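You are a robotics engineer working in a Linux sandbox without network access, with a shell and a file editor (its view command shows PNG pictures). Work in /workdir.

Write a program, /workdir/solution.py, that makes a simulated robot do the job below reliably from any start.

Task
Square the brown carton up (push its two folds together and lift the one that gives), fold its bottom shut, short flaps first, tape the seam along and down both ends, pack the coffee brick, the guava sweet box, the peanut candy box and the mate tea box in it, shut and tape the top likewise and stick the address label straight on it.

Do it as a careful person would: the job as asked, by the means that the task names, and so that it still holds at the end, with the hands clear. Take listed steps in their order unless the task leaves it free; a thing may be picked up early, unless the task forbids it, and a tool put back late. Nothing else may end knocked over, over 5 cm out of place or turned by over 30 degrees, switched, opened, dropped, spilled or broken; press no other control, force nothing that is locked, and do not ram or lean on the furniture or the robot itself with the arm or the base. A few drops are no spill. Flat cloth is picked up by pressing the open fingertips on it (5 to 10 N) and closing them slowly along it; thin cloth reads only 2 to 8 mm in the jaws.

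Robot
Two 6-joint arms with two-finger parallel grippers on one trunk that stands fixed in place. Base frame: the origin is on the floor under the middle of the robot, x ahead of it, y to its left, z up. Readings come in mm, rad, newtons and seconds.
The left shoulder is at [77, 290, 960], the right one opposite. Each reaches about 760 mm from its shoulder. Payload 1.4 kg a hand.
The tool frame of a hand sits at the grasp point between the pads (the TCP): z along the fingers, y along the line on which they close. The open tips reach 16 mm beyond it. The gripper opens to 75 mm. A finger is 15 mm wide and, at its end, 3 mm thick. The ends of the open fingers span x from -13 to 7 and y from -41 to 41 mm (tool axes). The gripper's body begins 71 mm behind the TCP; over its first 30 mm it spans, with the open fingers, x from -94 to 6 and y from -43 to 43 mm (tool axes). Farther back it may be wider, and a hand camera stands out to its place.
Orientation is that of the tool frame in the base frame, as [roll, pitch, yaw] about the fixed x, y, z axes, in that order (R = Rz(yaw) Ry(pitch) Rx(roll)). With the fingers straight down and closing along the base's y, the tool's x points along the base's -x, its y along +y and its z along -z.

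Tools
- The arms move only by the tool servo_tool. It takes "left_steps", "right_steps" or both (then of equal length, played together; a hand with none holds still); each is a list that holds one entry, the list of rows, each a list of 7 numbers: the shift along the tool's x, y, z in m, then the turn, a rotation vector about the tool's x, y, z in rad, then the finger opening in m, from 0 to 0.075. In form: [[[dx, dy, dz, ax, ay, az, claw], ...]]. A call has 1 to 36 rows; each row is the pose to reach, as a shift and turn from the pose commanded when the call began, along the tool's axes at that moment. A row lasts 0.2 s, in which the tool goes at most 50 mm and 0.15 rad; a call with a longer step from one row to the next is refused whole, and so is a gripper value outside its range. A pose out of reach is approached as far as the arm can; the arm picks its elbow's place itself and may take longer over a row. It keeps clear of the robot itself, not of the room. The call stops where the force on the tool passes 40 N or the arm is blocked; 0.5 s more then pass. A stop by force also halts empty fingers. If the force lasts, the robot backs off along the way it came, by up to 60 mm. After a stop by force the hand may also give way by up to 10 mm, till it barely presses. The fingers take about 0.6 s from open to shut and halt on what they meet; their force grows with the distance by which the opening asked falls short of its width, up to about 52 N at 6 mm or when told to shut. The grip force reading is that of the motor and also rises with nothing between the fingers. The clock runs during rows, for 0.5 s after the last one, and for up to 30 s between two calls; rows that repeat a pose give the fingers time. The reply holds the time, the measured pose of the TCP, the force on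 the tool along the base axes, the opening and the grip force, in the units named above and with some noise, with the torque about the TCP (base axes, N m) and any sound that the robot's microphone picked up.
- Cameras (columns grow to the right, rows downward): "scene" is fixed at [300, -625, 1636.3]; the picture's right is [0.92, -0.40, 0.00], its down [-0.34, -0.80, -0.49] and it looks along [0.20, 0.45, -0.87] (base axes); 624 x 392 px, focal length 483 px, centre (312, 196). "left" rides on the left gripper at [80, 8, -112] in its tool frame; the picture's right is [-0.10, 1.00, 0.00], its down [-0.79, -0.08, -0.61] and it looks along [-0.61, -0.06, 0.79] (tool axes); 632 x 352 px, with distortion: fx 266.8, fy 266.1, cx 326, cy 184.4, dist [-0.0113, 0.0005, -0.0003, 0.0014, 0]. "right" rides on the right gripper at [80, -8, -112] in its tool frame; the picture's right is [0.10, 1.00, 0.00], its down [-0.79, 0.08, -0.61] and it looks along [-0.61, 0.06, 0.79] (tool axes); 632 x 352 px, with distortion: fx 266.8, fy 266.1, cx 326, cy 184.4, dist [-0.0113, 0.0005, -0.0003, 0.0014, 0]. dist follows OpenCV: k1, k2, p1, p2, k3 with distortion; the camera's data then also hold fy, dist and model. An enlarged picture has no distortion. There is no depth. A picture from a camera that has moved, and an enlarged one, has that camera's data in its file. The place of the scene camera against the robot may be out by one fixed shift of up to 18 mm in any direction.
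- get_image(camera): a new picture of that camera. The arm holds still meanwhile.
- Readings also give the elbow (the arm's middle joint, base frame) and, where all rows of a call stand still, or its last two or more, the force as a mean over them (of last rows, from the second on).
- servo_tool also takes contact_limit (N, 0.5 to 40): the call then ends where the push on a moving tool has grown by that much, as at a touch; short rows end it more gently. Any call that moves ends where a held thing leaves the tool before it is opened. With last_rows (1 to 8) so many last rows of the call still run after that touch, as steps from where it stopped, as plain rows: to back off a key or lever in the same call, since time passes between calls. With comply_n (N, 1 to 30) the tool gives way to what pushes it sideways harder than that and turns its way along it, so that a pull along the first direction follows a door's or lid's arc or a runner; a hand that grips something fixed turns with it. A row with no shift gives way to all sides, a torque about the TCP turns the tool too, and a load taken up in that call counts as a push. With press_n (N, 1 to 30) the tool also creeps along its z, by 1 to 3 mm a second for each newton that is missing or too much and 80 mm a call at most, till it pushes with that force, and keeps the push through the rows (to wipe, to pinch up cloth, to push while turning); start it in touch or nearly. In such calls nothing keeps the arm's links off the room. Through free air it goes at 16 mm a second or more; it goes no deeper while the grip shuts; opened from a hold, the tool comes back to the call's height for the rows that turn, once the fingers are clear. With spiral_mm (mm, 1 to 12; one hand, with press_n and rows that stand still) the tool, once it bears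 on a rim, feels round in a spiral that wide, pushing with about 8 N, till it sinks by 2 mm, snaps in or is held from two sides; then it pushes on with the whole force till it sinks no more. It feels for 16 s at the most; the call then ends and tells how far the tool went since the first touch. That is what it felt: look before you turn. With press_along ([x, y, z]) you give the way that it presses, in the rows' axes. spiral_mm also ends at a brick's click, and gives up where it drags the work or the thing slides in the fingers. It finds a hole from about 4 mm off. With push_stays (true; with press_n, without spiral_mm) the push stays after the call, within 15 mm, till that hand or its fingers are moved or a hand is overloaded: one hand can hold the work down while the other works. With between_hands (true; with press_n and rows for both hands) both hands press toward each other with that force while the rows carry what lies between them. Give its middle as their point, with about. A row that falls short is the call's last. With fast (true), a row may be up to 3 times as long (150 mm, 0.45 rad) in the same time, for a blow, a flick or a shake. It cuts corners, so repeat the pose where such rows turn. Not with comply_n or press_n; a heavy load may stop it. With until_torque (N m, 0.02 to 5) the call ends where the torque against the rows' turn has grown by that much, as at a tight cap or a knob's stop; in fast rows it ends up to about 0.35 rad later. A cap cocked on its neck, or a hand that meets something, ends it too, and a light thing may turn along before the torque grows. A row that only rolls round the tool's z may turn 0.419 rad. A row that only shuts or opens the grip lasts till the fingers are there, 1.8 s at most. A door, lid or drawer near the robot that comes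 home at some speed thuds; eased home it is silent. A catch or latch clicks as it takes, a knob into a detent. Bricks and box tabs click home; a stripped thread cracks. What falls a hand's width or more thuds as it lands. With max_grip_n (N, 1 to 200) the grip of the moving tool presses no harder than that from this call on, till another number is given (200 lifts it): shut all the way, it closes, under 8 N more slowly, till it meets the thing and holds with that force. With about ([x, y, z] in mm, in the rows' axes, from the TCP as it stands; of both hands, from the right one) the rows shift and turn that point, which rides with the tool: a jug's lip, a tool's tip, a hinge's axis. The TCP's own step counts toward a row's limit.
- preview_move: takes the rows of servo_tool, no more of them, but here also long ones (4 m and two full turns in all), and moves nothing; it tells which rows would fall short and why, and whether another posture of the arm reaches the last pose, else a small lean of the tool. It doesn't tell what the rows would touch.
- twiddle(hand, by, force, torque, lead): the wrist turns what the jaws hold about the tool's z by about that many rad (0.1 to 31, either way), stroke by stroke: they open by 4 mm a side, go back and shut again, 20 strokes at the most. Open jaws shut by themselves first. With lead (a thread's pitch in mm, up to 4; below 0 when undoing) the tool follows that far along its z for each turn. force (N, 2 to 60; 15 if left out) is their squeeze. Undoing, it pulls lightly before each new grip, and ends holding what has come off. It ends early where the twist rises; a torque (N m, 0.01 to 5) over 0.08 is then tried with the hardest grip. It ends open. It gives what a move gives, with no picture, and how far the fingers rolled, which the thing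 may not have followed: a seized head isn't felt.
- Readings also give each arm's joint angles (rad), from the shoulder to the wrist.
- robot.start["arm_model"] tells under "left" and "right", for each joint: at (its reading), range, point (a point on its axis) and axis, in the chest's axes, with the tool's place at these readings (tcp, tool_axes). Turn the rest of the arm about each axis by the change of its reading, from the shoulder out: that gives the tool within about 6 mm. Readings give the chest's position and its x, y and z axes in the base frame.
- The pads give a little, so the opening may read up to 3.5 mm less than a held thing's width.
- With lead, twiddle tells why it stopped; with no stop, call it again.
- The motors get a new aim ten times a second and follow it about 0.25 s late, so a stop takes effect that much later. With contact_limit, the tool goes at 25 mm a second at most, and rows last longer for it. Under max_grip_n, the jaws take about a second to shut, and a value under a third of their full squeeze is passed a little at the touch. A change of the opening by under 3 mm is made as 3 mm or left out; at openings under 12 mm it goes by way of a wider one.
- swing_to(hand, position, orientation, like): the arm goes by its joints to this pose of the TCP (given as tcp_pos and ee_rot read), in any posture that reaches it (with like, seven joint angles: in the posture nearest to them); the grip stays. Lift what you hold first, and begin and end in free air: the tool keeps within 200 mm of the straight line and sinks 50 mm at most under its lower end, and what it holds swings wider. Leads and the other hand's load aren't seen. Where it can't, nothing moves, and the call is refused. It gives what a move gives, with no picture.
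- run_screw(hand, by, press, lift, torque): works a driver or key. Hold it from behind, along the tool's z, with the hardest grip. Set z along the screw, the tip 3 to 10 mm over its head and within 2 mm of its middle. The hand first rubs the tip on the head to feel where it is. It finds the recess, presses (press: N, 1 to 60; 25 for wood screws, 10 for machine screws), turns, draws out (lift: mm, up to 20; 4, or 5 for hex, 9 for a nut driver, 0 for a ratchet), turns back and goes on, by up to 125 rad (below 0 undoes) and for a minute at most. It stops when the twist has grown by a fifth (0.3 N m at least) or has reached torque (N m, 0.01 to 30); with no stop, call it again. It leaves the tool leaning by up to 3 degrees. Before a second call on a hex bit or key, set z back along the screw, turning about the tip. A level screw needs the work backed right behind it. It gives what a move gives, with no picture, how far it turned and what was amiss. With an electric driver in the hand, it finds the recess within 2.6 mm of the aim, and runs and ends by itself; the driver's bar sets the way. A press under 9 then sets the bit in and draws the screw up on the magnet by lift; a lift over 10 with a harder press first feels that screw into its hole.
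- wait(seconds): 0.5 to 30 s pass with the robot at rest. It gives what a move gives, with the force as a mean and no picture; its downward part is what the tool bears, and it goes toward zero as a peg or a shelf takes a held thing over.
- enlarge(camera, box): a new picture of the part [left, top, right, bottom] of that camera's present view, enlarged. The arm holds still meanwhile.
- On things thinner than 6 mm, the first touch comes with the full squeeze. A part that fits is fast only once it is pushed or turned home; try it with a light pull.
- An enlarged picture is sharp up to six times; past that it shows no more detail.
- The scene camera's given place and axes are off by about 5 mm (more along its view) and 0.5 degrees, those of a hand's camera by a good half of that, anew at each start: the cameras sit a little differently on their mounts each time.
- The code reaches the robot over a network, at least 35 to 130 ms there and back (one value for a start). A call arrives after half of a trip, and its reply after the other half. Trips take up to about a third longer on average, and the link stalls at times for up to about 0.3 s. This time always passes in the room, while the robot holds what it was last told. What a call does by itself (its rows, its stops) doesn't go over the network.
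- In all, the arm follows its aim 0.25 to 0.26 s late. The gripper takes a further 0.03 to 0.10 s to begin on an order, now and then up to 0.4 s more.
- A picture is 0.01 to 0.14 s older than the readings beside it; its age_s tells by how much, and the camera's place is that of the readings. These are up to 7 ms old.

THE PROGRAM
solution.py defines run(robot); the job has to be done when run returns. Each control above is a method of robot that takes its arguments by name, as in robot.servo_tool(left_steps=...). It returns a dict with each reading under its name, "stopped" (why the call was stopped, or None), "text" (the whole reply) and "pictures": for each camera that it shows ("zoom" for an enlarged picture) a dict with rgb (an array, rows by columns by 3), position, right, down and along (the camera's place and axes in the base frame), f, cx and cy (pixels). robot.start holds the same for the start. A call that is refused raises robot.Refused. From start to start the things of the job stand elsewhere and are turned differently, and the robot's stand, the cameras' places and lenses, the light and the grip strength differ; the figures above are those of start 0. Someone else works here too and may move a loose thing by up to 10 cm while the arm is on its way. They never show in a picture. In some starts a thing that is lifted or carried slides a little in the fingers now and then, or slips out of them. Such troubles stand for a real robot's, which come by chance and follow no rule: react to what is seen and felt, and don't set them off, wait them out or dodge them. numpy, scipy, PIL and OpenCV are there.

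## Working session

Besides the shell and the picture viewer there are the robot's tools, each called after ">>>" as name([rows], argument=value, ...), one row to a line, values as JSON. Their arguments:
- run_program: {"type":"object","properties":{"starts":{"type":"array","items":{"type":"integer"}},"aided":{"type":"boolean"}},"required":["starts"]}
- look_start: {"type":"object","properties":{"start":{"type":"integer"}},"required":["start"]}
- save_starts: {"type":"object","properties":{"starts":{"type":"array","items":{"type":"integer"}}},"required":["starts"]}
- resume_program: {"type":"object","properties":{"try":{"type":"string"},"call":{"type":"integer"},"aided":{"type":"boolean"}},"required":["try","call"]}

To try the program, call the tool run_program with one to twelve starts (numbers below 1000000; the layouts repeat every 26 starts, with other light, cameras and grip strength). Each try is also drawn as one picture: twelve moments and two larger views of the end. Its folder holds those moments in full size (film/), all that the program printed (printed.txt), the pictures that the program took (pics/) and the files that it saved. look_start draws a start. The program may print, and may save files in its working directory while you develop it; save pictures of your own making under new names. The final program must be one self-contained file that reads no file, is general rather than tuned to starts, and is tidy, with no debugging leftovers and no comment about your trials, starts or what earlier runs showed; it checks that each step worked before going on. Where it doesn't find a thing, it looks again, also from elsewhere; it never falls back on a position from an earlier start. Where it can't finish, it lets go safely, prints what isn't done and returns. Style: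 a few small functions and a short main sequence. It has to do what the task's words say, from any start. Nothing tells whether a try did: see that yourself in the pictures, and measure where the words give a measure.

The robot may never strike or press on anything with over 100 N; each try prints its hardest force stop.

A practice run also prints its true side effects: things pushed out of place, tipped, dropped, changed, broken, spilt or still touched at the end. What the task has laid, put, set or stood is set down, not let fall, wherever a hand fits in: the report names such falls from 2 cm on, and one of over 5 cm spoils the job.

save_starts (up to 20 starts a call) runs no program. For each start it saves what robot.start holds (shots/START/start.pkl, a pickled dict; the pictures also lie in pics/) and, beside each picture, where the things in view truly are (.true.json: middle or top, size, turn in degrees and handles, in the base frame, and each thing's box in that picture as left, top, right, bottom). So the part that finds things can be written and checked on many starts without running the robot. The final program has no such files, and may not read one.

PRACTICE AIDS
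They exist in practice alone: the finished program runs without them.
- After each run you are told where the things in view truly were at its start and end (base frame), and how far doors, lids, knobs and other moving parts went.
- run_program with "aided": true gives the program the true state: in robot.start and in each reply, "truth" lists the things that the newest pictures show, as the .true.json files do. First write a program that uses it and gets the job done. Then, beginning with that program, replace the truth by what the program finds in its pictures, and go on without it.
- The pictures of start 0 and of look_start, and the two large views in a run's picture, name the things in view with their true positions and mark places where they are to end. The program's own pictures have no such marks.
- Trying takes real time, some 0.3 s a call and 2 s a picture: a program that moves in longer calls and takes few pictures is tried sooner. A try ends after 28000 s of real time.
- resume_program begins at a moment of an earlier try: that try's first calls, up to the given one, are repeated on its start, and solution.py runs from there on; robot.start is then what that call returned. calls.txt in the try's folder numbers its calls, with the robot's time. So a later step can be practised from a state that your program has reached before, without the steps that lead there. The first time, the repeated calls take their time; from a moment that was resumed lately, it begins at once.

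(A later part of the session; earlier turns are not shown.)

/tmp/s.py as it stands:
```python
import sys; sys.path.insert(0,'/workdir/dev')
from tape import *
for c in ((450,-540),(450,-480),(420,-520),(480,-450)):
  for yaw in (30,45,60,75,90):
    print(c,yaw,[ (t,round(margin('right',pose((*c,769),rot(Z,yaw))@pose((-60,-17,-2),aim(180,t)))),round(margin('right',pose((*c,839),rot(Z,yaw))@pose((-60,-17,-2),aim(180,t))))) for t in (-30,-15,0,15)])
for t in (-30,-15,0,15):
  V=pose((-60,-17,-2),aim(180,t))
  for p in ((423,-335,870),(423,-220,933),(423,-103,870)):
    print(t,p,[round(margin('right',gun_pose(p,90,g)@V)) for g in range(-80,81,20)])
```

```bash
cd /workdir; python3 tools/s.py 103 | cut -c1-420
```

```text
== 103_start53 |0@67 t.tap mg sq |1@111 up ff ff re ff ff ff |2@204 t.tap mg tape t.tap tape tape |3@279 to up |4@309 t.cof bn t.cof 
 # 341 pack>put_in:1884 stopped in row 2 (right hand): the force on the tool changed by as much as was asked; the commanded pose now lies on the row's  ; put_in 
  L23@350 p.car carton (414,-215,794) y-90 t0 n4 r0 f-4 l4 c90 e(-7,1,2) q34  t.gua 
 # 365 pack>put_in:1890 the right forearm leant on something, up to 4 N ; 
 # 366 pack>put_in:1891 the right forearm leant on something, up to 4 N ; put_in p.car t.pea bn t.pea 
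 # 405 pack>put_in:1890 the right forearm leant on something, up to 4 N ; put_in p.car t.mat bn t.mat put_in p.car |5@453 ff ff ff |6@492 
  L40@500 tape carton (417,-221,794) y-51 t0 n90 r86 f90 l87 c90 e(-7,-2,2) q39  t.tap tape tape |7@550 t.tap mg |8@569 t.lab stick_label stick_label 
  L49@604 lb label (385,-241,848) y-50 t0 e(-7,0,3) q50  |9@604 
 real 1770 s, sim 1313 s, 604 calls ;
== 103_start55 |0@67 t.tap mg drag sq sq |1@122 up ff ff re !fold_short_flaps:1545 l-1 j3 !fold_short_flaps:1546 l-1 j3 ff ff ff |2@216 t.tap mg tape t.tap tape tape tape t.tap tape tape |3@363 to up |4@393 
  L25@397 t.cof coffee (401,193,744) y-75 t0 e(1,4,0) y4 q28  bn t.cof put_in p.car 
  L30@437 t.gua guava (416,97,744) y98 t0 e(-1,7,0) q45  put_in p.car t.pea bn t.pea put_in p.car t.mat put_in p.car |5@515 ff ff ff |6@555 tape t.tap 
 # 573 tape stopped in row 7 (right hand): the held thing left the tool; the commanded pose is now the measured one ; <tape gun slipped out of the fingers.> R.tap R.tap tape 
  L49@595 t.tap tape (507,-583,740) y60 t0 e(10,11,0) q43  
  L50@598 t.tap tape (510,-582,740) y60 t0 e(13,12,0) q45  mg tape t.tap 
 # 654 tape stopped in row 20 (right hand): the held thing left the tool; the commanded pose is now the measured one ; <tape gun slipped out of the fingers.> R.tap R.tap tape |7@672 mg mg 
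  L59@689 t.tap tape (493,-519,740) y106 t0 e(-3,10,0) q44  mg t.tap mg |8@720 
  L63@723 t.lab label (619,107,815) y-1 t0 e(-3,7,0) q47  
  L64@730 stick_label carton (416,-217,794) y-50 t0 n90 r90 f52 l90 c90 e(-3,-3,2) f-38 q36  stick_label lb |9@754 
 real 2324 s, sim 1690 s, 754 calls ;
== 103_start58 |0@67 t.tap mg drag sq <fold didn't give.> sq sq |1@143 <fingers didn't get hold of a flap.> up 
 # 158 stand_up>pinch:1467 left hand out of reach, approached as far as the arm can: row 2 (row 2: the arm would meet the robot's body; short by 18.0 m ; 
 # 162 stand_up>pinch:1469 left hand out of reach, approached as far as the arm can: row 1 (row 1: the arm would meet the robot's body; short by 7.0 mm ; <fingers didn't get hold of a flap.> up 
 # 175 stand_up>pinch:1467 left hand out of reach, approached as far as the arm can: row 2 (row 2: the arm would meet the robot's body; short by 12.0 m ; up ff ff re re re re !fold_short_flaps:1543 r-1 j4 
  L16@272 ff carton (431,-223,866) y-88 t0 n-2 r80 f-2 l68 c87 e(-1,-1,0) r+10 q37  
 # 280 fold_flaps>fold_long_flap:1567 the right forearm leant on something, up to 14 N ; ff ff re |2@317 t.tap mg tape t.tap tape tape re tape t.tap tape tape |3@496 to up |4@527 t.cof put_in p.car t.gua 
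 # 561 pack>put_in:1884 stopped in row 1 (right hand): the force on the tool changed by as much as was asked; the commanded pose now lies on the row's  ; <guava sweet box came down on something.> 
  L37@578 R.gua guava LIE(-1,0,0) (388,122,744) y-86 t0 e(-3,-1,-20) q45  p.car 
  L39@586 t.gua guava LIE(-1,0,0) (389,121,744) y-85 t0 e(-2,-2,-20) q44  
  L40@599 bn guava LIE(-1,0,0) (381,-3,744) y1 t0 e(-2,-3,-20) y-75 q35  
  L41@604 t.gua guava LIE(-1,0,0) (381,-3,744) y-1 t0 e(-2,-3,-20) y-77 q34  
  L42@619 put_in guava LIE(-1,0,0) (456,-166,747) y-90 t0 e(-2,-4,-21) y-6 q25  p.car t.pea 
 # 632 put_in><genexpr>:1086 stopped in row 1 (right hand): the held thing left the tool; the commanded pose is now the measured one ; <peanut candy box slipped out of the fingers.> R.pea R.pea p.car t.pea 
 # 662 pack>put_in:1884 stopped in row 2 (right hand): the force on the tool changed by as much as was asked; the commanded pose now lies on the row's  ; <peanut candy box came down on something.> R.pea p.car t.pea 
 # 696 pack>put_in:1884 stopped in row 2 (right hand): the force on the tool changed by as much as was asked; the commanded pose now lies on the row's  ; <peanut candy box came down on something.> R.pea p.car t.pea put_in p.car t.mat 
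 # 748 pack>put_in:1884 stopped in row 2 (right hand): the force on the tool changed by as much as was asked; the commanded pose now lies on the row's  ; <mate tea box came down on something.> R.mat p.car t.mat 
 # 781 pack>put_in:1884 stopped in row 2 (right hand): the force on the tool changed by as much as was asked; the commanded pose now lies on the row's  ; <mate tea box came down on something.> R.mat p.car t.mat 
 # 809 put_in>take_box:1820 stopped in row 3 (right hand): the held thing left the tool; the commanded pose is now the measured one ; <mate tea box slipped out of the fingers.> R.mat p.car t.mat put_in p.car |5@844 ff ff ff |6@884 tape t.tap tape tape |7@944 t.tap mg |8@962 t.lab stick_label stick_label lb |9@998 
 real 2781 s, sim 2112 s, 998 calls ;
== 103_start59 |0@67 t.tap mg drag sq drag sq sq |1@134 up ff ff ff ff ff |2@221 tape t.tap tape tape |3@283 to up |4@314 t.gua 
 # 328 pack>put_in:1884 the right forearm leant on something, up to 5 N ; 
 # 329 pack>put_in:1890 the right forearm leant on something, up to 9 N ; 
 # 330 pack>put_in:1891 the right forearm leant on something, up to 6 N ; put_in p.car t.cof 
  L24@353 bn coffee (322,102,744) y0 t0 e(0,1,0) q21  t.cof 
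 # 362 put_in>take_box:1820 stopped in row 3 (right hand): the held thing left the tool; the commanded pose is now the measured one ; <coffee brick slipped out of the fingers.> R.cof p.car t.cof put_in p.car t.pea bn t.pea 
 # 431 pack>put_in:1884 the right forearm leant on something, up to 6 N ; 
 # 432 pack>put_in:1890 the right forearm leant on something, up to 8 N ; 
 # 433 pack>put_in:1891 the right forearm leant on something, up to 7 N ; put_in p.car t.mat put_in p.car |5@458 ff ff ff |6@499 tape t.tap tape tape |7@560 t.tap mg |8@577 t.lab stick_label stick_label lb |9@614 
 real 1954 s, sim 1418 s, 614 calls ;
== 103_start63 |0@67 t.tap mg drag sq sq drag sq <fold didn't give.> 
 # 147 recover>withdraw:1192 heard: thud ; sq drag sq 
 # 184 open_up>park:1096 heard: thud ; 
  L11@192 sq carton (383,-276,778) y-106 t90 n0 r0 f0 l0 c27 e(-6,-23,-3) q31  drag <carton is no longer where it was.> sq drag sq sq drag sq 
 job.Trouble: the carton didn't come right in 10 tries ; 
  ; 
 real 709 s, sim 543 s, 255 calls ;
== 103_start68 |0@67 t.tap mg drag sq drag sq drag sq drag sq sq |1@157 up ff ff re ff ff ff |2@251 t.tap mg tape t.tap 
 # 315 tape heard: thud ; tape tape 
  L25@332 tape carton (429,-203,866) y-48 t0 n90 r87 f90 l90 c89 e(-1,-8,0) q36  |3@332 to up |4@362 re t.cof put_in p.car t.gua put_in p.car 
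  L35@421 t.pea peanut (478,104,744) y90 t0 e(9,-5,0) q41  
 # 425 take_box>take:1209 stopped in row 7 (left hand): the force on the tool changed by as much as was asked; the commanded pose now lies on the row's ; <fingers didn't get hold of the peanut candy box.> 
  L36@432 R.pea peanut (484,101,744) y91 t0 e(1,-6,0) q21  p.car 
  L38@440 t.pea peanut (491,102,744) y90 t0 e(8,-5,0) q30  bn t.pea 
 # 466 pack>put_in:1884 the right forearm leant on something, up to 7 N ; 
 # 467 pack>put_in:1890 the right forearm leant on something, up to 4 N ; put_in p.car 
  L43@479 t.mat mate (494,8,744) y-88 t0 e(22,1,0) q43  
  L44@482 t.mat mate (494,7,744) y-87 t0 e(22,0,0) q46  
  L45@495 bn mate (390,-5,744) y-0 t0 e(4,-7,0) q40  t.mat put_in p.car |5@515 ff 
  L50@542 ff carton (404,-219,794) y-86 t0 n0 r83 f30 l89 c90 e(-4,-7,2) q32  ff 
  L52@568 re carton (419,-226,794) y-51 t0 n38 r89 f24 l90 c90 e(-3,-8,2) q40  |6@568 t.tap mg 
  L55@593 tape carton (425,-219,794) y-53 t0 n90 r83 f90 l90 c90 e(-4,-9,2) n+33 f+28 q30  t.tap 
 # 628 draw_tape>hold_aside:1699 stopped in row 10 (left hand): the force on the tool passed its limit at 42 N (the readings are from after the stop);  ; 
 # 651 tape>draw_tape:1759 stopped in row 7 (right hand): the force on the tool passed its limit at 44 N (the readings are from after the stop); the co ; 
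 # 655 tape>draw_tape:1761 stopped in row 4 (right hand): the arm was blocked; the commanded pose is now the measured one ; tape 
 in turns for pair in self.shifted(expected.turned(turn), COARSE, 120, (-10, 0, 10), 10, 3)] ; 
 IndexError: index 99 is out of bounds for axis 0 with size 96 ; 
  ; 
 real 2024 s, sim 1424 s, 675 calls ;
== 103_start75 |0@67 t.tap mg drag sq sq |1@122 up ff ff ff ff ff |2@206 t.tap mg tape t.tap tape tape |3@282 
  L18@297 to carton (413,-214,818) y-88 t90 n0 r0 f0 l0 c90 e(0,-1,0) f+11 q40  up |4@312 t.cof put_in p.car t.gua put_in p.car t.pea bn t.pea put_in p.car t.mat put_in p.car |5@418 ff ff ff |6@459 tape t.tap tape tape |7@521 t.tap mg |8@540 
  L43@543 t.lab label (613,79,815) y-11 t0 e(-12,7,0) q44  stick_label stick_label lb |9@575 
 real 1806 s, sim 1272 s, 575 calls ;
```

```bash
cd /workdir; wc -l src/*.py; ls runs | tail -20; df -h . | tail -1; cat solution.py
```

```text
  130 src/a_geometry.py
   82 src/b_arm.py
   32 src/c_view.py
  166 src/d_rig.py
  143 src/e_calibrate.py
  159 src/f_things.py
  263 src/g_find.py
  163 src/h_job.py
  149 src/i_handle.py
  139 src/j_square.py
  219 src/k_flaps.py
  126 src/l_tape.py
  128 src/m_pack.py
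   50 src/n_label.py
   34 src/z_main.py
 1983 total
099_start47
099_start50
099_start51
100_start36
101_start47
102_start57
102_start60
102_start62
102_start66
102_start68
102_start70
102_start74
102_start75
103_start53
103_start55
103_start58
103_start59
103_start63
103_start68
103_start75
/dev/vda        252G  8.6G   73G  11% /
import sys; sys.path.insert(0,'/workdir/dev')
from shim import *
OPT.update(truth=False,gun=False)
def run(robot): runner(robot, range(0,10))
```

```bash
cd /workdir; cat src/h_job.py src/i_handle.py
```

```text
# ---------------------------------------------------------------- the robot among the things

STAND = skin([block((60, 135), (-450, 450), (860, 885)), block((140, 160), (-450, 450), (740, 862))], 14)
SIGHT = unit(vec(-0.42, 0, 0.9))  # where a hand's camera sees best, in the tool's axes


class Missed(Trouble):
    """A grip or a push that failed, and may be tried again once the thing has been found anew."""

    def __init__(self, text, thing=None):
        super().__init__(text)
        self.thing = thing


class Job(Rig):
    """The rig, with what it knows of the things on the table."""

    def __init__(self, robot):
        super().__init__(robot)
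        self.things, self.clutter, self.held = make_things(), np.zeros((0, 3)), {}
        self.carton, self.gun, self.label = (self.things[name] for name in ("carton", "tape gun", "label"))

    def play(self, ways, jaws=None, hold=0, **options):
        done = super().play(ways, jaws, hold, **options)
        for hand, (thing, grip) in list(self.held.items()):
            thing.frame = self.read(hand) @ grip
            if hand in ways and not done and "left the tool" in self.now["text"]:
                self.let_go(hand)
                raise Missed(f"the {thing.name} slipped out of the fingers", thing)
        return done

    def hold(self, hand, thing):
        self.held[hand] = (thing, inv(self.read(hand)) @ thing.frame)
        self.weight[hand] = (thing.weight, at(inv(self.read(hand)), thing.middle()))

    def let_go(self, hand):
        self.held.pop(hand, None)
        self.weight[hand] = (0, TIP)

    def carrying(self, hand, frame):
        """The tool's pose for the held thing to lie in this frame."""
        return frame @ inv(self.held[hand][1])

    def body(self, hand, tool, jaw=None):
        """Points all over an arm and its load."""
        parts = arm_skin(hand, 5 * round((self.jaw[hand] if jaw is None else jaw) / 5))
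        if hand in self.held:
            thing, grip = self.held[hand]
            parts = parts + [(6, skin(thing.parts(grip), 15))]
        return np.vstack(arm_at(hand, tool, parts))

    def obstacles(self, *but):
        """All but these things and hands, for measuring gaps."""
        loads = [thing for thing, _ in self.held.values()]
        things = [thing for thing in self.things.values() if thing not in (*but, *loads) and thing.frame is not None]
        arms = [self.body(hand, self.read(hand)) for hand in SIDE if hand not in but]
        return cKDTree(np.vstack([STAND, self.clutter, *arms, *(skin(thing.parts()) for thing in things)]))

    def ease(self, hand, tools, obstacles, jaw=None, enough=10.0):
        """The least of the joints' room (degrees) and half the gap to obstacles (mm) at these poses."""
        least = min(enough, *(self.room(hand, tool) for tool in tools))
        return min(least, *(gap(self.body(hand, tool, jaw), obstacles) / 2 - 2 for tool in tools)) if least > 0 else least

    def raised(self, hand, tool, by):
        return self.leant(hand, pose(by * Z) @ tool)

    def route(self, hand, tool, jaw):
        """The stops of a way to a pose that is clear of things; only near its ends may it be as tight as they are."""
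        obstacles, widest, start = self.obstacles(hand), max(self.jaw[hand], jaw or 0), self.goal[hand]
        ample = 34 if hand in self.held else 22

        def clearance(place, opening):
            cloud = self.body(hand, place, opening)
            return min(gap(cloud, obstacles), cloud[:, 2].min() - TABLE + 5)

        def needed(place):
            return min(np.interp(apart(place, end)[0], (70, 130), (least, ample)) for end, least in ends)

        @lru_cache(maxsize=None)
        def leg(a, b):
            opening = self.jaw[hand] if a == 0 and b > 1 else widest
            return min(clearance(place, opening) - needed(place) for place in self.joint_way(hand, stops[a], stops[b], 2.5))

        ends = [(end, min(clearance(end, widest) - 3, ample)) for end in (start, tool)]
        stops = [start, tool, tip_at((330, 340 * SIDE[hand], 1050), aim(0, 35))]
        stops += [self.raised(hand, end @ pose(-back * Z), up) for end in (start, tool) for back, up in ((0, 70), (70, 30), (30, 160))]
        choices = [[()] + [(k,) for k in group if self.room(hand, stops[k]) > 2] for group in ((2,), (3, 4, 5), (6, 7, 8))]
        routes = [(0, *first, *middle, *last, 1) for middle, first, last in product(*choices)]
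        routes.sort(key=lambda route: len(route) + max(stops[k][2, 3] for k in route) / 60)
        route = best(routes, lambda route: min(map(leg, route, route[1:])), 0)
        return [stops[k] for k in route[1:]]

    def travel(self, hand, tool, jaw=None):
        """Goes to a pose through free air."""
        for _ in range(3):
            *stops, _ = self.route(hand, tool, jaw)
            if all(self.swing(hand, stop, jaw if k else None) for k, stop in enumerate(stops)):
                if self.swing(hand, tool, jaw, hold=2) and near_to(fk(hand, self.motors(hand)), self.sent[hand], 60, 15):
                    return
            self.forget(hand)
            self.go(hand, self.raised(hand, self.goal[hand], 40), speed=60)
        raise Missed(f"the {hand} arm was stopped on its way")

    def park(self, *hands):
        for hand in hands:
            if apart(self.goal[hand], parked(hand))[0] > 20:
                self.travel(hand, parked(hand), 75)

    def watching(self, hand, thing, turn=0):
        """A pose from which a hand's camera has a good view of a thing."""
        s, middle, obstacles, screens = SIDE[hand], thing.middle(), self.obstacles(hand), self.obstacles(*SIDE, thing)
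        distance = 210 + max(norm(part - middle).max() for part in thing.parts())
        sights = [-rot(Z, s * (way + turn)) @ rot(Y, -steep) @ X for way, steep in product((115, 135, 95, 155, 180), (50, 65, 80))]
        clear = [sight for sight in sights if gap(middle - np.outer(range(45, 200, 8), sight), screens) > 12]
        tools = (tip_at(middle - distance * sight, axes(sight, rot(sight, spin) @ Z) @ axes(SIGHT, X).T, self.bracket[hand][:3, 3])
                 for sight, spin in product(clear or sights, range(0, 360, 30)))
        return best(tools, lambda tool: self.ease(hand, [tool], obstacles, 75, 15), 15)

    def glance(self, thing, hands=SIDE):
        """Finds a thing anew from where the cameras are."""
        views = [self.photo(hand) for hand in hands] + self.scene_photos(thing)
        return fit(thing, views, self.all_but(thing))

    def all_but(self, thing):
        return [other for other in self.things.values() if other is not thing]

    def scene_photos(self, thing):
        spots = self.overview.pixels(np.vstack([np.vstack(part) for part in thing.parts()]))
        size = self.overview.free.shape[::-1]
        low, high = np.clip([spots.min(0) - 35, spots.max(0) + 35], 0, size).astype(int).tolist()
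        return [self.photo("scene", low + high)] if min(np.subtract(high, low)) > 60 else []

    def look(self, thing, hands=None):
        """Finds a thing anew, with the hands drawn back to see it; if need be from elsewhere, and all over the table."""
        if not hands:
            hands = SIDE if thing is self.carton else ["left" if thing.frame[1, 3] > -150 else "right"]
            self.park(*(hand for hand in SIDE if hand not in hands))
        for turn in (0, 30, -30, 15, -15, 0):
            expected = thing.frame
            for hand in hands:
                self.travel(hand, self.watching(hand, thing, turn), 75)
            found = self.glance(thing, hands)
            if found and apart(expected, thing.frame)[0] < 60:
                thing.upset = False
                return
            if not found and turn < 0:
                views, thing.upset = [self.photo(camera) for camera in self.mount], True
                discover(thing, likely_spots(thing, views, []), views, self.all_but(thing))
        raise Trouble(f"the {thing.name} can't be found")


def gap(points, obstacles):
    return min(obstacles.query(points, distance_upper_bound=40)[0].min(), 40)


def best(choices, score, enough=np.inf):
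    """The first choice whose score is enough, or else the one with the highest."""
    scored = []
    for choice in choices:
        scored.append((score(choice), choice))
        if scored[-1][0] >= enough:
            break
    return max(scored, key=lambda pair: pair[0])[1]
# ---------------------------------------------------------------- taking and putting

ASKEW = 10  # degrees by which a grip may lean and still hold
HANDLE = vec(-50, -17, 27)  # where the gun is gripped: mostly ahead to move it, reversed to tape with it
AHEAD, REVERSED = pose(HANDLE, aim(0, 36)), pose(HANDLE, aim(180, -15))


def persist(job, thing, done, act, tries=4):
    """Acts, and looks at what came of it, till the thing is as it should be."""
    for _ in range(tries):
        if done():
            return
        try:
            act()
        except Missed as miss:
            recover(job, miss, thing)
        job.look(thing)
    if not done():
        raise Trouble(f"the {thing.name} didn't come right in {tries} tries")


def recover(job, miss, but=None):
    print(f"Once more, as {miss}.")
    withdraw(job)
    if miss.thing:
        miss.thing.upset = True
        if miss.thing is not but:
            job.look(miss.thing)


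def withdraw(job):
    """Lowers what the hands carry till it rests, opens them and draws them back."""
    for hand in (hand for hand in SIDE if not near_to(job.goal[hand], parked(hand), 20, 10)):
        if hand in job.held:
            height = job.held[hand][0].corners()[:, 2].min() - TABLE
            job.let_go(hand)
            job.shift(hand, -height * Z, contact_limit=8)
        job.go(hand, job.read(hand), min(job.width(hand) + 16, 75), hold=3)
        job.go(hand, job.raised(hand, job.goal[hand] @ pose(-35 * Z), 45), speed=80)


def take(job, hand, thing, grip, jaw, widths, squeeze=200, way_in=55 * Z):
    """Takes a loose thing by a grip that is given in its frame; the fingers have to halt between two widths."""
    first = thing.frame
    for _ in range(3):
        seen = thing.frame
        job.travel(hand, job.leant(hand, pose(way_in) @ seen @ grip, 3), jaw)
        if not job.glance(thing, [hand]) or not near_to(first, thing.frame, 30, 12):
            raise Missed(f"the {thing.name} is no longer where it was", thing)
        if near_to(seen, thing.frame, 12, 8):
            break
    tool = job.leant(hand, thing.frame @ grip, 4, ASKEW)
    job.go(hand, job.leant(hand, pose(0.7 * way_in) @ tool, 3), speed=60)
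    job.settle(hand)
    there = job.go(hand, tool, contact_limit=12) and near_to(job.read(hand), tool, 16, 10)
    if not there or not widths[0] < job.grip(hand, 0, max_grip_n=squeeze) < widths[1]:
        raise Missed(f"the fingers didn't get hold of the {thing.name}", thing)
    off = inv(job.read(hand)) @ thing.frame @ grip
    thing.frame = job.read(hand) @ pose(off[:3, 3] * (1, 0, 1), spun(rotvec(off) * Y)) @ inv(grip)
    job.hold(hand, thing)


def put_down(job, hand, frame, jaw, above=30):
    tool = job.leant(hand, job.carrying(hand, frame), 0, ASKEW)
    job.travel(hand, job.leant(hand, pose(above * Z) @ tool, 0, 2 * ASKEW))
    job.settle(hand)
    job.go(hand, pose(4 * Z) @ tool, speed=60)
    job.let_go(hand)
    job.go(hand, tool, speed=20)
    job.grip(hand, jaw)
    job.go(hand, job.raised(hand, tool, 60) if tool[2, 2] < -0.5 else tool @ pose(-90 * Z))


def nearest_corner(job, name):
    """The least x and y of a thing."""
    return job.things[name].corners().min(0)[:2]


def room_at_gun(job, frame, grip, up=30):
    return min(job.room("right", pose(z * Z) @ frame @ grip) for z in (0, up))


def on_edge(gun):
    return abs(gun.lie[2, 2]) < 0.5


def handle(gun):
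    """The spot to grip; on its back, the gun's steel plate is in the way of the usual one."""
    return at(gun.lie, HANDLE - (27 if gun.lie[2, 2] < -0.5 else 0) * X)


def take_gun(job, grip, up):
    thickness = 52 if on_edge(job.gun) else 23
    take(job, "right", job.gun, grip, min(thickness + 37, 75), (thickness - 7, thickness + 7))
    job.go("right", job.leant("right", pose(up * Z) @ job.goal["right"], 2, ASKEW), speed=90)


def draw_gun_near(job):
    """Drags the gun by a slanting grip from where it can't be lifted."""
    grips = [job.gun.frame @ pose(handle(job.gun) + 8 * Z, aim(toward)) for toward in (0, 180)]
    tool = best((job.leant("right", grip, 4) for grip in grips), lambda tool: job.room("right", tool), 4)
    job.travel("right", job.raised("right", tool, 60), 70)
    job.go("right", tool, speed=50)
    job.grip("right", 0, max_grip_n=20)
    pull = 80 * unit((shoulder("right") - tool[:3, 3]) * (1, 0.5, 0))
    pull[0] = max(pull[0], nearest_corner(job, "tray")[0] + 60 - job.gun.frame[0, 3])  # well on the table
    job.shift("right", pull, speed=60)
    job.grip("right", 70)
    job.go("right", job.raised("right", job.goal["right"], 60))


def carry_gun(job, places):
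    """Sets the gun in the first of some places that one grip allows, or else draws it near."""
    def room(how):
        return min(room_at_gun(job, frame, how[1]) for frame in (job.gun.frame, how[0]))

    spot, aims = handle(job.gun), ((0, 16), (0, 26), (0, 36), (0, 44), (180, -15), (180, 5), (180, 22))
    if on_edge(job.gun):
        spot, aims = at(job.gun.lie, ROLL) + 42 * Z, product((0, 180), (0, 20, -20))
    grips = [pose(spot, aim(*how)) for how in aims]
    place, grip = best(list(product(places, grips)), room, 3)
    if room((place, grip)) < 0:
        draw_gun_near(job)
    else:
        take_gun(job, grip, 30)
        put_down(job, "right", place, 60 if place[2, 2] > 0.9 else 75)


def right_gun(job):
    """Sees to it that the gun lies cap up; after a fall it is rolled back, by a quarter turn at a time."""
    gun = job.gun

    def act():
        way = -1 if gun.lie[2, 1] > 0.5 else 1
        rolled = gun.resting(rot(X, 71 * way) @ gun.lie[:3, :3] @ rot(Z, -13)) @ inv(gun.lie)
        carry_gun(job, [flat(520, -570, TABLE + 2, yaw - 90 * way) @ rolled for yaw in (-30, -10, -50, 10, -70)])
        gun.upset = True

    persist(job, gun, lambda: gun.lie[2, 2] > 0.5, act, 12)


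def move_gun(job, place):
    """Sets the gun in a place; by stages, if the wrist can't turn it so far at once."""
    def act():
        right_gun(job)
        stages = [blend(job.gun.frame, place, share) for share in (1, 0.7, 0.4, 0.2)]
        carry_gun(job, [pose(place[:3, 3], stage) for stage in stages] + stages)

    persist(job, job.gun, lambda: near_to(job.gun.frame @ job.gun.lie, place, 16, 8), act, 12)
```

```bash
cd /workdir; cat src/j_square.py src/k_flaps.py
```

```text
# ---------------------------------------------------------------- squaring the carton up

LOWER_TIP, UPPER_TIP = vec(0, -4.5, 16), vec(0, 8, 16)  # of the right hand, opened by 9 mm, at the fold


def ground(carton, frame=None):
    """The frame on the table under the middle of the lying carton's lowest wall, x to the right."""
    frame = carton.frame if frame is None else frame
    return flat(*(frame @ carton.hinge("near") @ pose(-50.5 * Z))[:2, 3], TABLE, heading(frame[:3, 0]))


def at_left_fold(base, x=-103, z=0):
    return base @ tip_at((x, -28, z), aim(0, 27, -90))


def at_right_fold(base, angle, out=0, up=0):
    """The right hand with its upper fingertip on the fold that rises."""
    spot = vec(100 + out, -28, 4 + up) + rot(Y, -max(angle, 2)) @ (150 * X)
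    return base @ tip_at(spot, aim(160, np.interp(angle, (15, 60), (37, 25)), 90), UPPER_TIP)


def place_to_square(job):
    """Where the flat carton lies in reach of both hands, with room for the left one beside the tray."""
    (front, edge), (x, y) = nearest_corner(job, "tray"), job.carton.frame[:2, 3]
    left_fold = min(edge - 64, nearest_corner(job, "feeder")[1] - 25, max(y + 175, -120))
    x = max(min(x, 460 if left_fold > -140 else 430, nearest_corner(job, "label")[0] - 80), front + 50, 390)
    return job.carton.placed(x, left_fold - 175, -90, 90)


def gun_aside(job, busy, grips):
    """Sees to it that the gun lies clear of busy points, where it can be taken by these grips; near its own place."""
    busy, outline = cKDTree(np.vstack([job.clutter, *busy])), skin(job.gun.solids, 15)

    def ease(place):
        room = min(room_at_gun(job, place, grip, 60) for grip in grips)
        return min(room, gap(at(place, outline), busy) / 2 - 2) if room > 0 else room

    right_gun(job)
    if ease(job.gun.frame) < 5:
        x = job.gun_home[0, 3]
        places = [flat(x + dx, y, TABLE, yaw) for dx, y, yaw in product(range(-80, 21, 20), range(-510, -720, -15), range(-15, 61, 15))]
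        places.sort(key=lambda place: abs(heading(place[:3, 0]) - 45) * 5 + apart(place, job.gun_home)[0])
        move_gun(job, best(places, ease, 12))


def drag(job, place):
    """Presses the carton flat with open fingertips, and draws it toward a place; to and fro if it has to turn."""
    carton, obstacles = job.carton, job.obstacles(*SIDE, job.carton)
    seen, high = carton.frame, 2 * (carton.frame[2, 3] - TABLE)
    start = ground(carton) @ pose((75, 0, 6), rot(X, 90))
    end = blend(start, place, min(1, 60 / max(apart(start, place)[1], 1)))
    grips = [tip_at((x, 5, z), rot(X, -90) @ aim(toward)) for x, z in ((0, 0), (0, 50), (60, 50), (-60, 50)) for toward in range(0, 360, 45)]
    hand, grip = best(list(product(("right", "left"), grips)),
                      lambda how: job.ease(how[0], [start @ how[1], end @ how[1]], obstacles, 75, 14), 14)
    job.travel(hand, job.raised(hand, start @ grip, high + 30), 75)
    if not job.glance(carton, [hand]) or apart(seen, carton.frame)[0] > 15:
        raise Missed("the carton is no longer where it was", carton)
    job.go(hand, [pose(8 * Z) @ start @ grip, loaded(hand, start @ grip, -6 * Z)], speed=50)
    grip = inv(start) @ job.read(hand)
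    distance, angle = apart(start, end)
    strokes = int(max(0, angle - distance / 5) / 6 + 0.6)
    way = [start] + [pose(20 * (-1) ** k * X) @ blend(start, end, k / (strokes + 1)) for k in range(1, strokes + 1)] + [end]
    job.go(hand, [loaded(hand, frame @ grip, 3 * unit((b @ grip - a @ grip)[:3, 3]) - 5 * Z)
                  for a, b in zip(way, way[1:]) for frame in (a, b)], speed=70, spin=25)
    lag = (at(end @ grip, TIP) - at(job.read(hand), TIP)) * (1, 1, 0)
    job.go(hand, pose(lag) @ job.goal[hand], speed=40)
    job.go(hand, [job.read(hand), job.raised(hand, job.read(hand), high + 30)], speed=70)
    carton.frame = end @ inv(start) @ seen


def meet_folds(job, base, angle):
    """Brings the fingertips to the folds. A flat carton's hinge is felt from the table. Gives the shifted base."""
    job.travel("left", at_left_fold(base, -115, 25), 0)
    job.travel("right", at_right_fold(base, angle, 20, 18), 9)
    for hand in SIDE:
        job.settle(hand)
    sink = -3 if angle < 8 else 0
    for x, out in ((-114, 16), (-94, 0)):
        job.move({"left": at_left_fold(base, x), "right": at_right_fold(base, angle, out, sink)}, speed=30)
    along, left = base[:3, 0], job.read("left")
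    job.move({"left": loaded("left", left, 10 * along - 4 * Z),
              "right": loaded("right", pose(-sink * Z) @ job.read("right"), -10 * along, UPPER_TIP)}, speed=30)
    off = (at(job.read("right"), UPPER_TIP) - at(at_right_fold(base, angle), UPPER_TIP)) @ along
    return pose(off * along) @ base, left


def open_up(job):
    """Pushes the folds together and lifts the right one, then folds on past square, as the creases spring back."""
    carton = job.carton
    first = carton.angles["corner"]
    base, left = meet_folds(job, ground(carton), first)
    along = base[:3, 0]

    def push_to(angle, force):
        tool = at_right_fold(base, angle)
        return loaded("right", tool, base[:3, :3] @ force, UPPER_TIP)

    for angle in [angle for angle in (6, 10, 15, 25, 40, 55, 70, 80, 90) if angle > first]:
        force, way = min(24, 200 / angle + 4), unit(200 * X + rot(Y, -angle) @ (150 * X))
        job.move({"left": loaded("left", left, force * along - 4 * Z),
                  "right": push_to(angle, -force * way - np.interp(angle, (40, 70), (0, 3)) * Z)}, speed=50)
        if angle > 20 and norm(at(job.read("right"), UPPER_TIP) - at(at_right_fold(base, angle), UPPER_TIP)) > 22:
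            raise Missed("the fold didn't give")
    clear = min(nearest_corner(job, name)[1] for name in ("tray", "feeder")) - 95
    aside = pose(max(0, base[1, 3] + 100 - clear) * along)
    base, left = aside @ base, job.raised("left", aside @ left, 3)
    job.move({"left": loaded("left", left, 5 * along), "right": push_to(90, vec(-3, 0, -3))}, speed=40)
    job.go("right", push_to(90, vec(-2.5, 0, -13)), speed=40)
    job.go("left", [job.raised("left", pose(-12 * along) @ left, 60), job.raised("left", pose(-40 * along) @ left, 110)])
    carton.angles["corner"] = 138
    carton.frame = base @ carton.placed(75 * np.cos(np.radians(138)), 0, 0, 90, -TABLE)
    job.park("left")
    job.go("right", [push_to(angle, rot(Y, -angle) @ X * np.interp(angle, (95, 120), (-13, -6.5)) - 2.5 * X)
                     for angle in (100, 110, 120, 130, 137, 143)], speed=50, hold=2)
    job.go("right", [push_to(angle, rot(Y, -angle) @ (-4 * X)) for angle in range(140, 95, -10)], speed=70)
    job.shift("right", 40 * Z + 30 * along, speed=60)
    carton.angles["corner"] = 85
    carton.frame = base @ carton.placed(6, 0, 0, 90, -TABLE)


def folds_in_reach(job):
    base, obstacles = ground(job.carton), job.obstacles(*SIDE, job.carton)
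    return min(job.ease("left", [at_left_fold(base, -115, z) for z in (0, 25)], obstacles, 0),
               job.ease("right", [at_right_fold(base, *how) for how in ((0, 20), (45, 0), (90, 0))], obstacles, 10)) > 4


def square_up(job):
    carton, place = job.carton, place_to_square(job)
    base = ground(carton, place)

    def act():
        if near_to(ground(carton), base, 12, 5) or near_to(ground(carton), base, 25, 9) and folds_in_reach(job):
            open_up(job)
        else:
            drag(job, place)

    hand = [job.body("right", at_right_fold(base, 0, out, -3), 10) for out in (0, 18)]
    gun_aside(job, hand + [skin(carton.parts(frame)) for frame in (place, carton.frame)], [AHEAD])
    persist(job, carton, lambda: carton.angles["corner"] > 76, act, tries=10)
# ---------------------------------------------------------------- standing the carton up, and folding its flaps

FOLD_YAW, TAPE_YAW = -88, -48


def station(job, yaw):
    """Where the carton stands to be worked on: in line with the tray, and clear of it and of the feeder."""
    edge = min(nearest_corner(job, name)[1] for name in ("tray", "feeder"))
    half = np.abs(rot(Z, yaw)[1]) @ (103.5, 78.5, 0)
    x = 430 if yaw == TAPE_YAW else np.clip(job.things["tray"].frame[0, 3] - 20, 420, 445)
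    return x, min(-216, edge - half - 20), yaw


def edge_grip(along, slant, turn, out=62):
    """A pinch on a flap, in its frame; with no slant the fingers point at the hinge."""
    z = rot(Y, -slant) @ -Z
    return pose((along, -BOARD / 2, out), axes(z, np.cross(turn * Y, z)))


def pinch(job, hand, way, jaw=32):
    job.travel(hand, way[0], jaw)
    job.settle(hand)
    job.go(hand, way[1:], speed=60)
    if not 1.2 < job.grip(hand, 0, max_grip_n=200) < 8:
        raise Missed("the fingers didn't get hold of a flap")


def rest_angle(most):
    """Where a flap comes to rest that has been folded so far."""
    return 0.575 * most - 6.9


def stand_up(job):
    """Lifts the lying carton by its uppermost flap, and sets it down with its open end up."""
    carton, obstacles, end = job.carton, job.obstacles(*SIDE, job.carton), vec(*station(job, FOLD_YAW))
    start, flap = vec(*carton.frame[:2, 3], carton.yaw()), carton.flap("far")
    frames = [carton.placed(*(end + pitch / 80 * (start - end)), pitch, 14) for pitch in (76, 60, 40, 20, 0)]

    def way(how):
        along, slant, dip = how
        tool = flap @ edge_grip(along, slant, -1)
        first = pose(tool[:3, 3], rot(carton.frame[:3, 0], -dip) @ tool[:3, :3])
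        return [pose(flap[:3, :3] @ (20, -12, 45)) @ first, first] + [frame @ inv(carton.frame) @ tool for frame in frames]

    tools = way(best(list(product((40, 20, 60), (-60, -50, -70), (12, 18))), lambda how: job.ease("left", way(how), obstacles, 30), 8))
    job.park("right")
    pinch(job, "left", tools[:2])
    job.hold("left", carton)
    job.go("left", tools[2:], speed=100, spin=30)
    job.shift("left", -15 * Z, speed=40)
    job.let_go("left")
    job.grip("left", 25)
    job.go("left", job.raised("left", job.goal["left"], 50), speed=70)
    carton.frame = carton.placed(*end)


def crease(job, wall):
    """Folds a short flap halfway by a pinch. So creased, it keeps the walls square."""
    carton, obstacles = job.carton, job.obstacles(*SIDE, job.carton)
    others = cKDTree(skin([part for part in carton.parts()[0:3] + carton.parts()[6:9]], 6))
    first = carton.angles[wall]

    def way(how, angles=(0, 0.5, 1)):
        return [carton.flap(wall, first + share * (52 - first)) @ edge_grip(*how[1:]) for share in angles]

    def ease(how):
        least = job.ease(how[0], way(how), obstacles, 5)
        return min(least, gap(job.body(how[0], way(how)[-1], 5), others) * 1.5) if least > 3 else least

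    how = best(list(product(("right", "left"), (-25, 25, -10, 10), (15, -15, 30, -30), (1, -1))), ease, 10)
    hand, tools = how[0], way(how, np.linspace(0, 1, 6))
    job.park(other(hand))
    pinch(job, hand, [job.raised(hand, tools[0], 48), tools[0]])
    job.go(hand, tools[1:] + tools[4:1:-1], speed=60, spin=30)
    job.grip(hand, 20)
    job.go(hand, job.raised(hand, tools[2] @ pose(-15 * Z), 40), speed=80)
    carton.angles[wall] = rest_angle(52)


def other(hand):
    return "left" if hand == "right" else "right"


def fold_short_flaps(job, most):
    """Pushes both short flaps in at once, so that the light carton stays in its place."""
    carton = job.carton

    def tool(hand, angle, off=7):
        toward = np.interp(angle, (20, 85), (10, 6) if hand == "left" else (165, 178)) + carton.yaw()
        spot = at(carton.flap(hand, angle), (0, -off, np.interp(angle, (60, 100), (52, 46))))
        return tip_at(spot, aim(toward, np.interp(angle, (20, 90, 140), (45, 40, 34))))

    reposition(job, FOLD_YAW)
    first, angles = carton.angles, np.linspace(carton.folded("left", "right") + 5, most, 12)
    for hand in ("right", "left"):
        job.travel(hand, job.raised(hand, tool(hand, first[hand], 26), 50), 0)
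    job.move({hand: tool(hand, first[hand], 22) for hand in SIDE})
    ahead = {hand: first[hand] + (first[hand] - first[other(hand)]) / 2 for hand in SIDE}  # so pressed, it holds against the other
    job.move({hand: [tool(hand, max(angle, ahead[hand])) for angle in angles] for hand in SIDE}, speed=60, hold=1)
    job.move({hand: [tool(hand, angle) for angle in np.linspace(most, 70, 5)] + [job.raised(hand, tool(hand, 70), 75)] for hand in SIDE}, speed=80)
    carton.angles.update(left=rest_angle(most - 8), right=rest_angle(most - 8))


def by_its_end(carton, wall, angle, out=0):
    """The left hand's pinch on the left end of a long flap."""
    k = 1 if wall == "far" else -1
    return carton.flap(wall, angle) @ edge_grip(k * (86 + out), -k * 75, -k, 56 + out / 4)


def fold_long_flap(job, wall, then_to=None):
    """Rolls a long flap in by its end, while the right hand keeps the short ones down till it covers them."""
    carton = job.carton
    first = carton.angles[wall]
    palm = carton.frame @ tip_at((-44, -18 if wall == "far" else 18, 49), aim(180, 45, 180), (-5, 0, 16))
    obstacles = job.obstacles(*SIDE, carton)
    most = best(range(96, 71, -3), lambda angle: job.ease("left", [by_its_end(carton, wall, angle)], obstacles, 5), 1.5)
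    pinch(job, "left", [by_its_end(carton, wall, first, 45), by_its_end(carton, wall, first)], 36)
    if carton.folded("left", "right") < 80:
        job.travel("right", pose(95 * Z) @ palm, 0)
        job.go("right", palm, speed=60)
        job.go("left", [by_its_end(carton, wall, angle) for angle in np.linspace(first, 31, 4)], spin=30)
        job.go("right", [pose(100 * Z) @ palm, job.raised("right", pose(140 * carton.frame[:3, 0]) @ palm, 70)], speed=90)
        first = 31
    job.go("left", [by_its_end(carton, wall, angle) for angle in (*np.linspace(first, most, 7), *np.linspace(most, 42, 4))], spin=30)
    carton.angles.update({wall: 40, "left": 87, "right": 87})
    if then_to is not None:
        slide(job, then_to)
    job.grip("left", 25)
    job.go("left", by_its_end(carton, wall, 42, 45))


def slide(job, place):
    """Slides the carton to a place by the flap that the left hand holds."""
    grip = inv(job.carton.frame) @ job.goal["left"]
    job.go("left", [blend(job.carton.frame, place, share) @ grip for share in (0.25, 0.5, 0.75, 1)], speed=60, spin=25)
    job.carton.frame = place


def reposition(job, yaw):
    """Sees to it that the standing carton is at its station."""
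    carton, place = job.carton, job.carton.placed(*station(job, yaw))

    def act():
        way, aimed = [by_its_end(carton, "near", carton.angles["near"], out) for out in (45, 0)], place
        if carton.folded("left") <= 13:  # no room at the end: the pinch comes from above, where the flap gives way
            ways = ([carton.flap(wall) @ edge_grip(k * along, -k * slant, -k, out) for out in (110, 62)]
                    for (wall, k), along, slant in product((("far", 1), ("near", -1)), (40, 60), (60, 50)))
            obstacles = job.obstacles(*SIDE, carton)
            way = best(ways, lambda way: job.ease("left", [*way, place @ inv(carton.frame) @ way[0]], obstacles, 36), 5)
            aimed = pose(np.clip(place[0, 3] - carton.frame[0, 3], -10, 10) * X) @ place
        away = aimed @ inv(carton.frame) @ way[0]
        pinch(job, "left", way, 36)
        slide(job, aimed)
        job.grip("left", 25)
        job.go("left", away)

    persist(job, carton, lambda: near_to(carton.frame, place, 18, 7), act)


def set_upright(job):
    persist(job, job.carton, job.carton.stands, lambda: stand_up(job))


def fold_flaps(job):
    """Folds the short flaps, then the long ones, which stay ajar till they are held for the tape."""
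    carton, empty = job.carton, job.carton.other_end < 45
    for wall in ("right", "left") if empty else ():
        persist(job, carton, lambda: carton.folded(wall) > 13, lambda: crease(job, wall))
    persist(job, carton, lambda: carton.folded("left", "right") > 52, lambda: fold_short_flaps(job, 142 if empty else 130))
    reposition(job, FOLD_YAW)
    persist(job, carton, lambda: carton.folded("far") > 27, lambda: fold_long_flap(job, "far"))
    place = carton.placed(*station(job, TAPE_YAW))
    persist(job, carton, lambda: carton.folded("near") > 27, lambda: fold_long_flap(job, "near", place))
    reposition(job, TAPE_YAW)


def end_pushes(axis, pitch, push=0.0, off=0.0, share=1.0):
    """Both hands at the carton's end walls: the left turns it with open fingertips, the right is the pivot."""
    hows = {"left": (27 + pitch, 10, 0), "right": vec(60, 68, 205) + share * vec(-15, -23, -25)}
    tools = {}
    for hand, (swung, slant, roll) in hows.items():
        s = SIDE[hand]
        clear = rot(Z, min(0, -56 - heading(axis[:3, 0])) * (hand == "left"))  # of the robot's trunk
        turn = clear @ rot(X, swung) @ rot(Y, s * slant) @ axes(s * X, -Z) @ rot(Z, roll)
        tools[hand] = loaded(hand, axis @ tip_at(-s * (103.5 + off) * X, turn), s * push * axis[:3, 0])
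    return tools


def together(rows):
    return {hand: [row[hand] for row in rows] for hand in SIDE}


def tip_over(job):
    """Lays the carton on its side, its taped end away from the robot."""
    carton, (x, y, yaw) = job.carton, station(job, FOLD_YAW + 3)

    def axis(frame):
        return flat(*at(frame, (0, -33, 1.5)), heading(frame[:3, 0]))

    def on_the_way(pitch, up):
        return axis(carton.placed(x, y, yaw, pitch, up))

    start = axis(carton.frame)
    for hand, tool in end_pushes(start, 0, off=24, share=0).items():
        job.travel(hand, tool @ pose(-10 * Z), 54 if hand == "left" else 0)
    job.move(end_pushes(start, 0, off=18, share=0))
    job.move(end_pushes(start, 0, 13, share=0), speed=30)
    job.move(together([end_pushes(blend(start, on_the_way(0, 0), share), 0, 13, share=share) for share in (0.25, 0.5, 0.75, 1)]), speed=80, spin=30)
    job.move(together([end_pushes(on_the_way(pitch, 16), pitch, 13) for pitch in range(0, -91, -10)]), speed=70, spin=30)
    job.move(together([end_pushes(on_the_way(-90, -2), -90, 13), end_pushes(on_the_way(-90, 0), -90, off=25)]), speed=40)
    job.move(end_pushes(on_the_way(-90, 60), -90, off=30))
    carton.angles.update(dict.fromkeys(WALLS, 0.0), corner=90.0)
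    carton.other_end, carton.solids = 90.0, []
    carton.frame = carton.placed(x, y, yaw, 90)


def turn_over(job):
    persist(job, job.carton, lambda: job.carton.other_end > 45, lambda: tip_over(job))
    set_upright(job)
```

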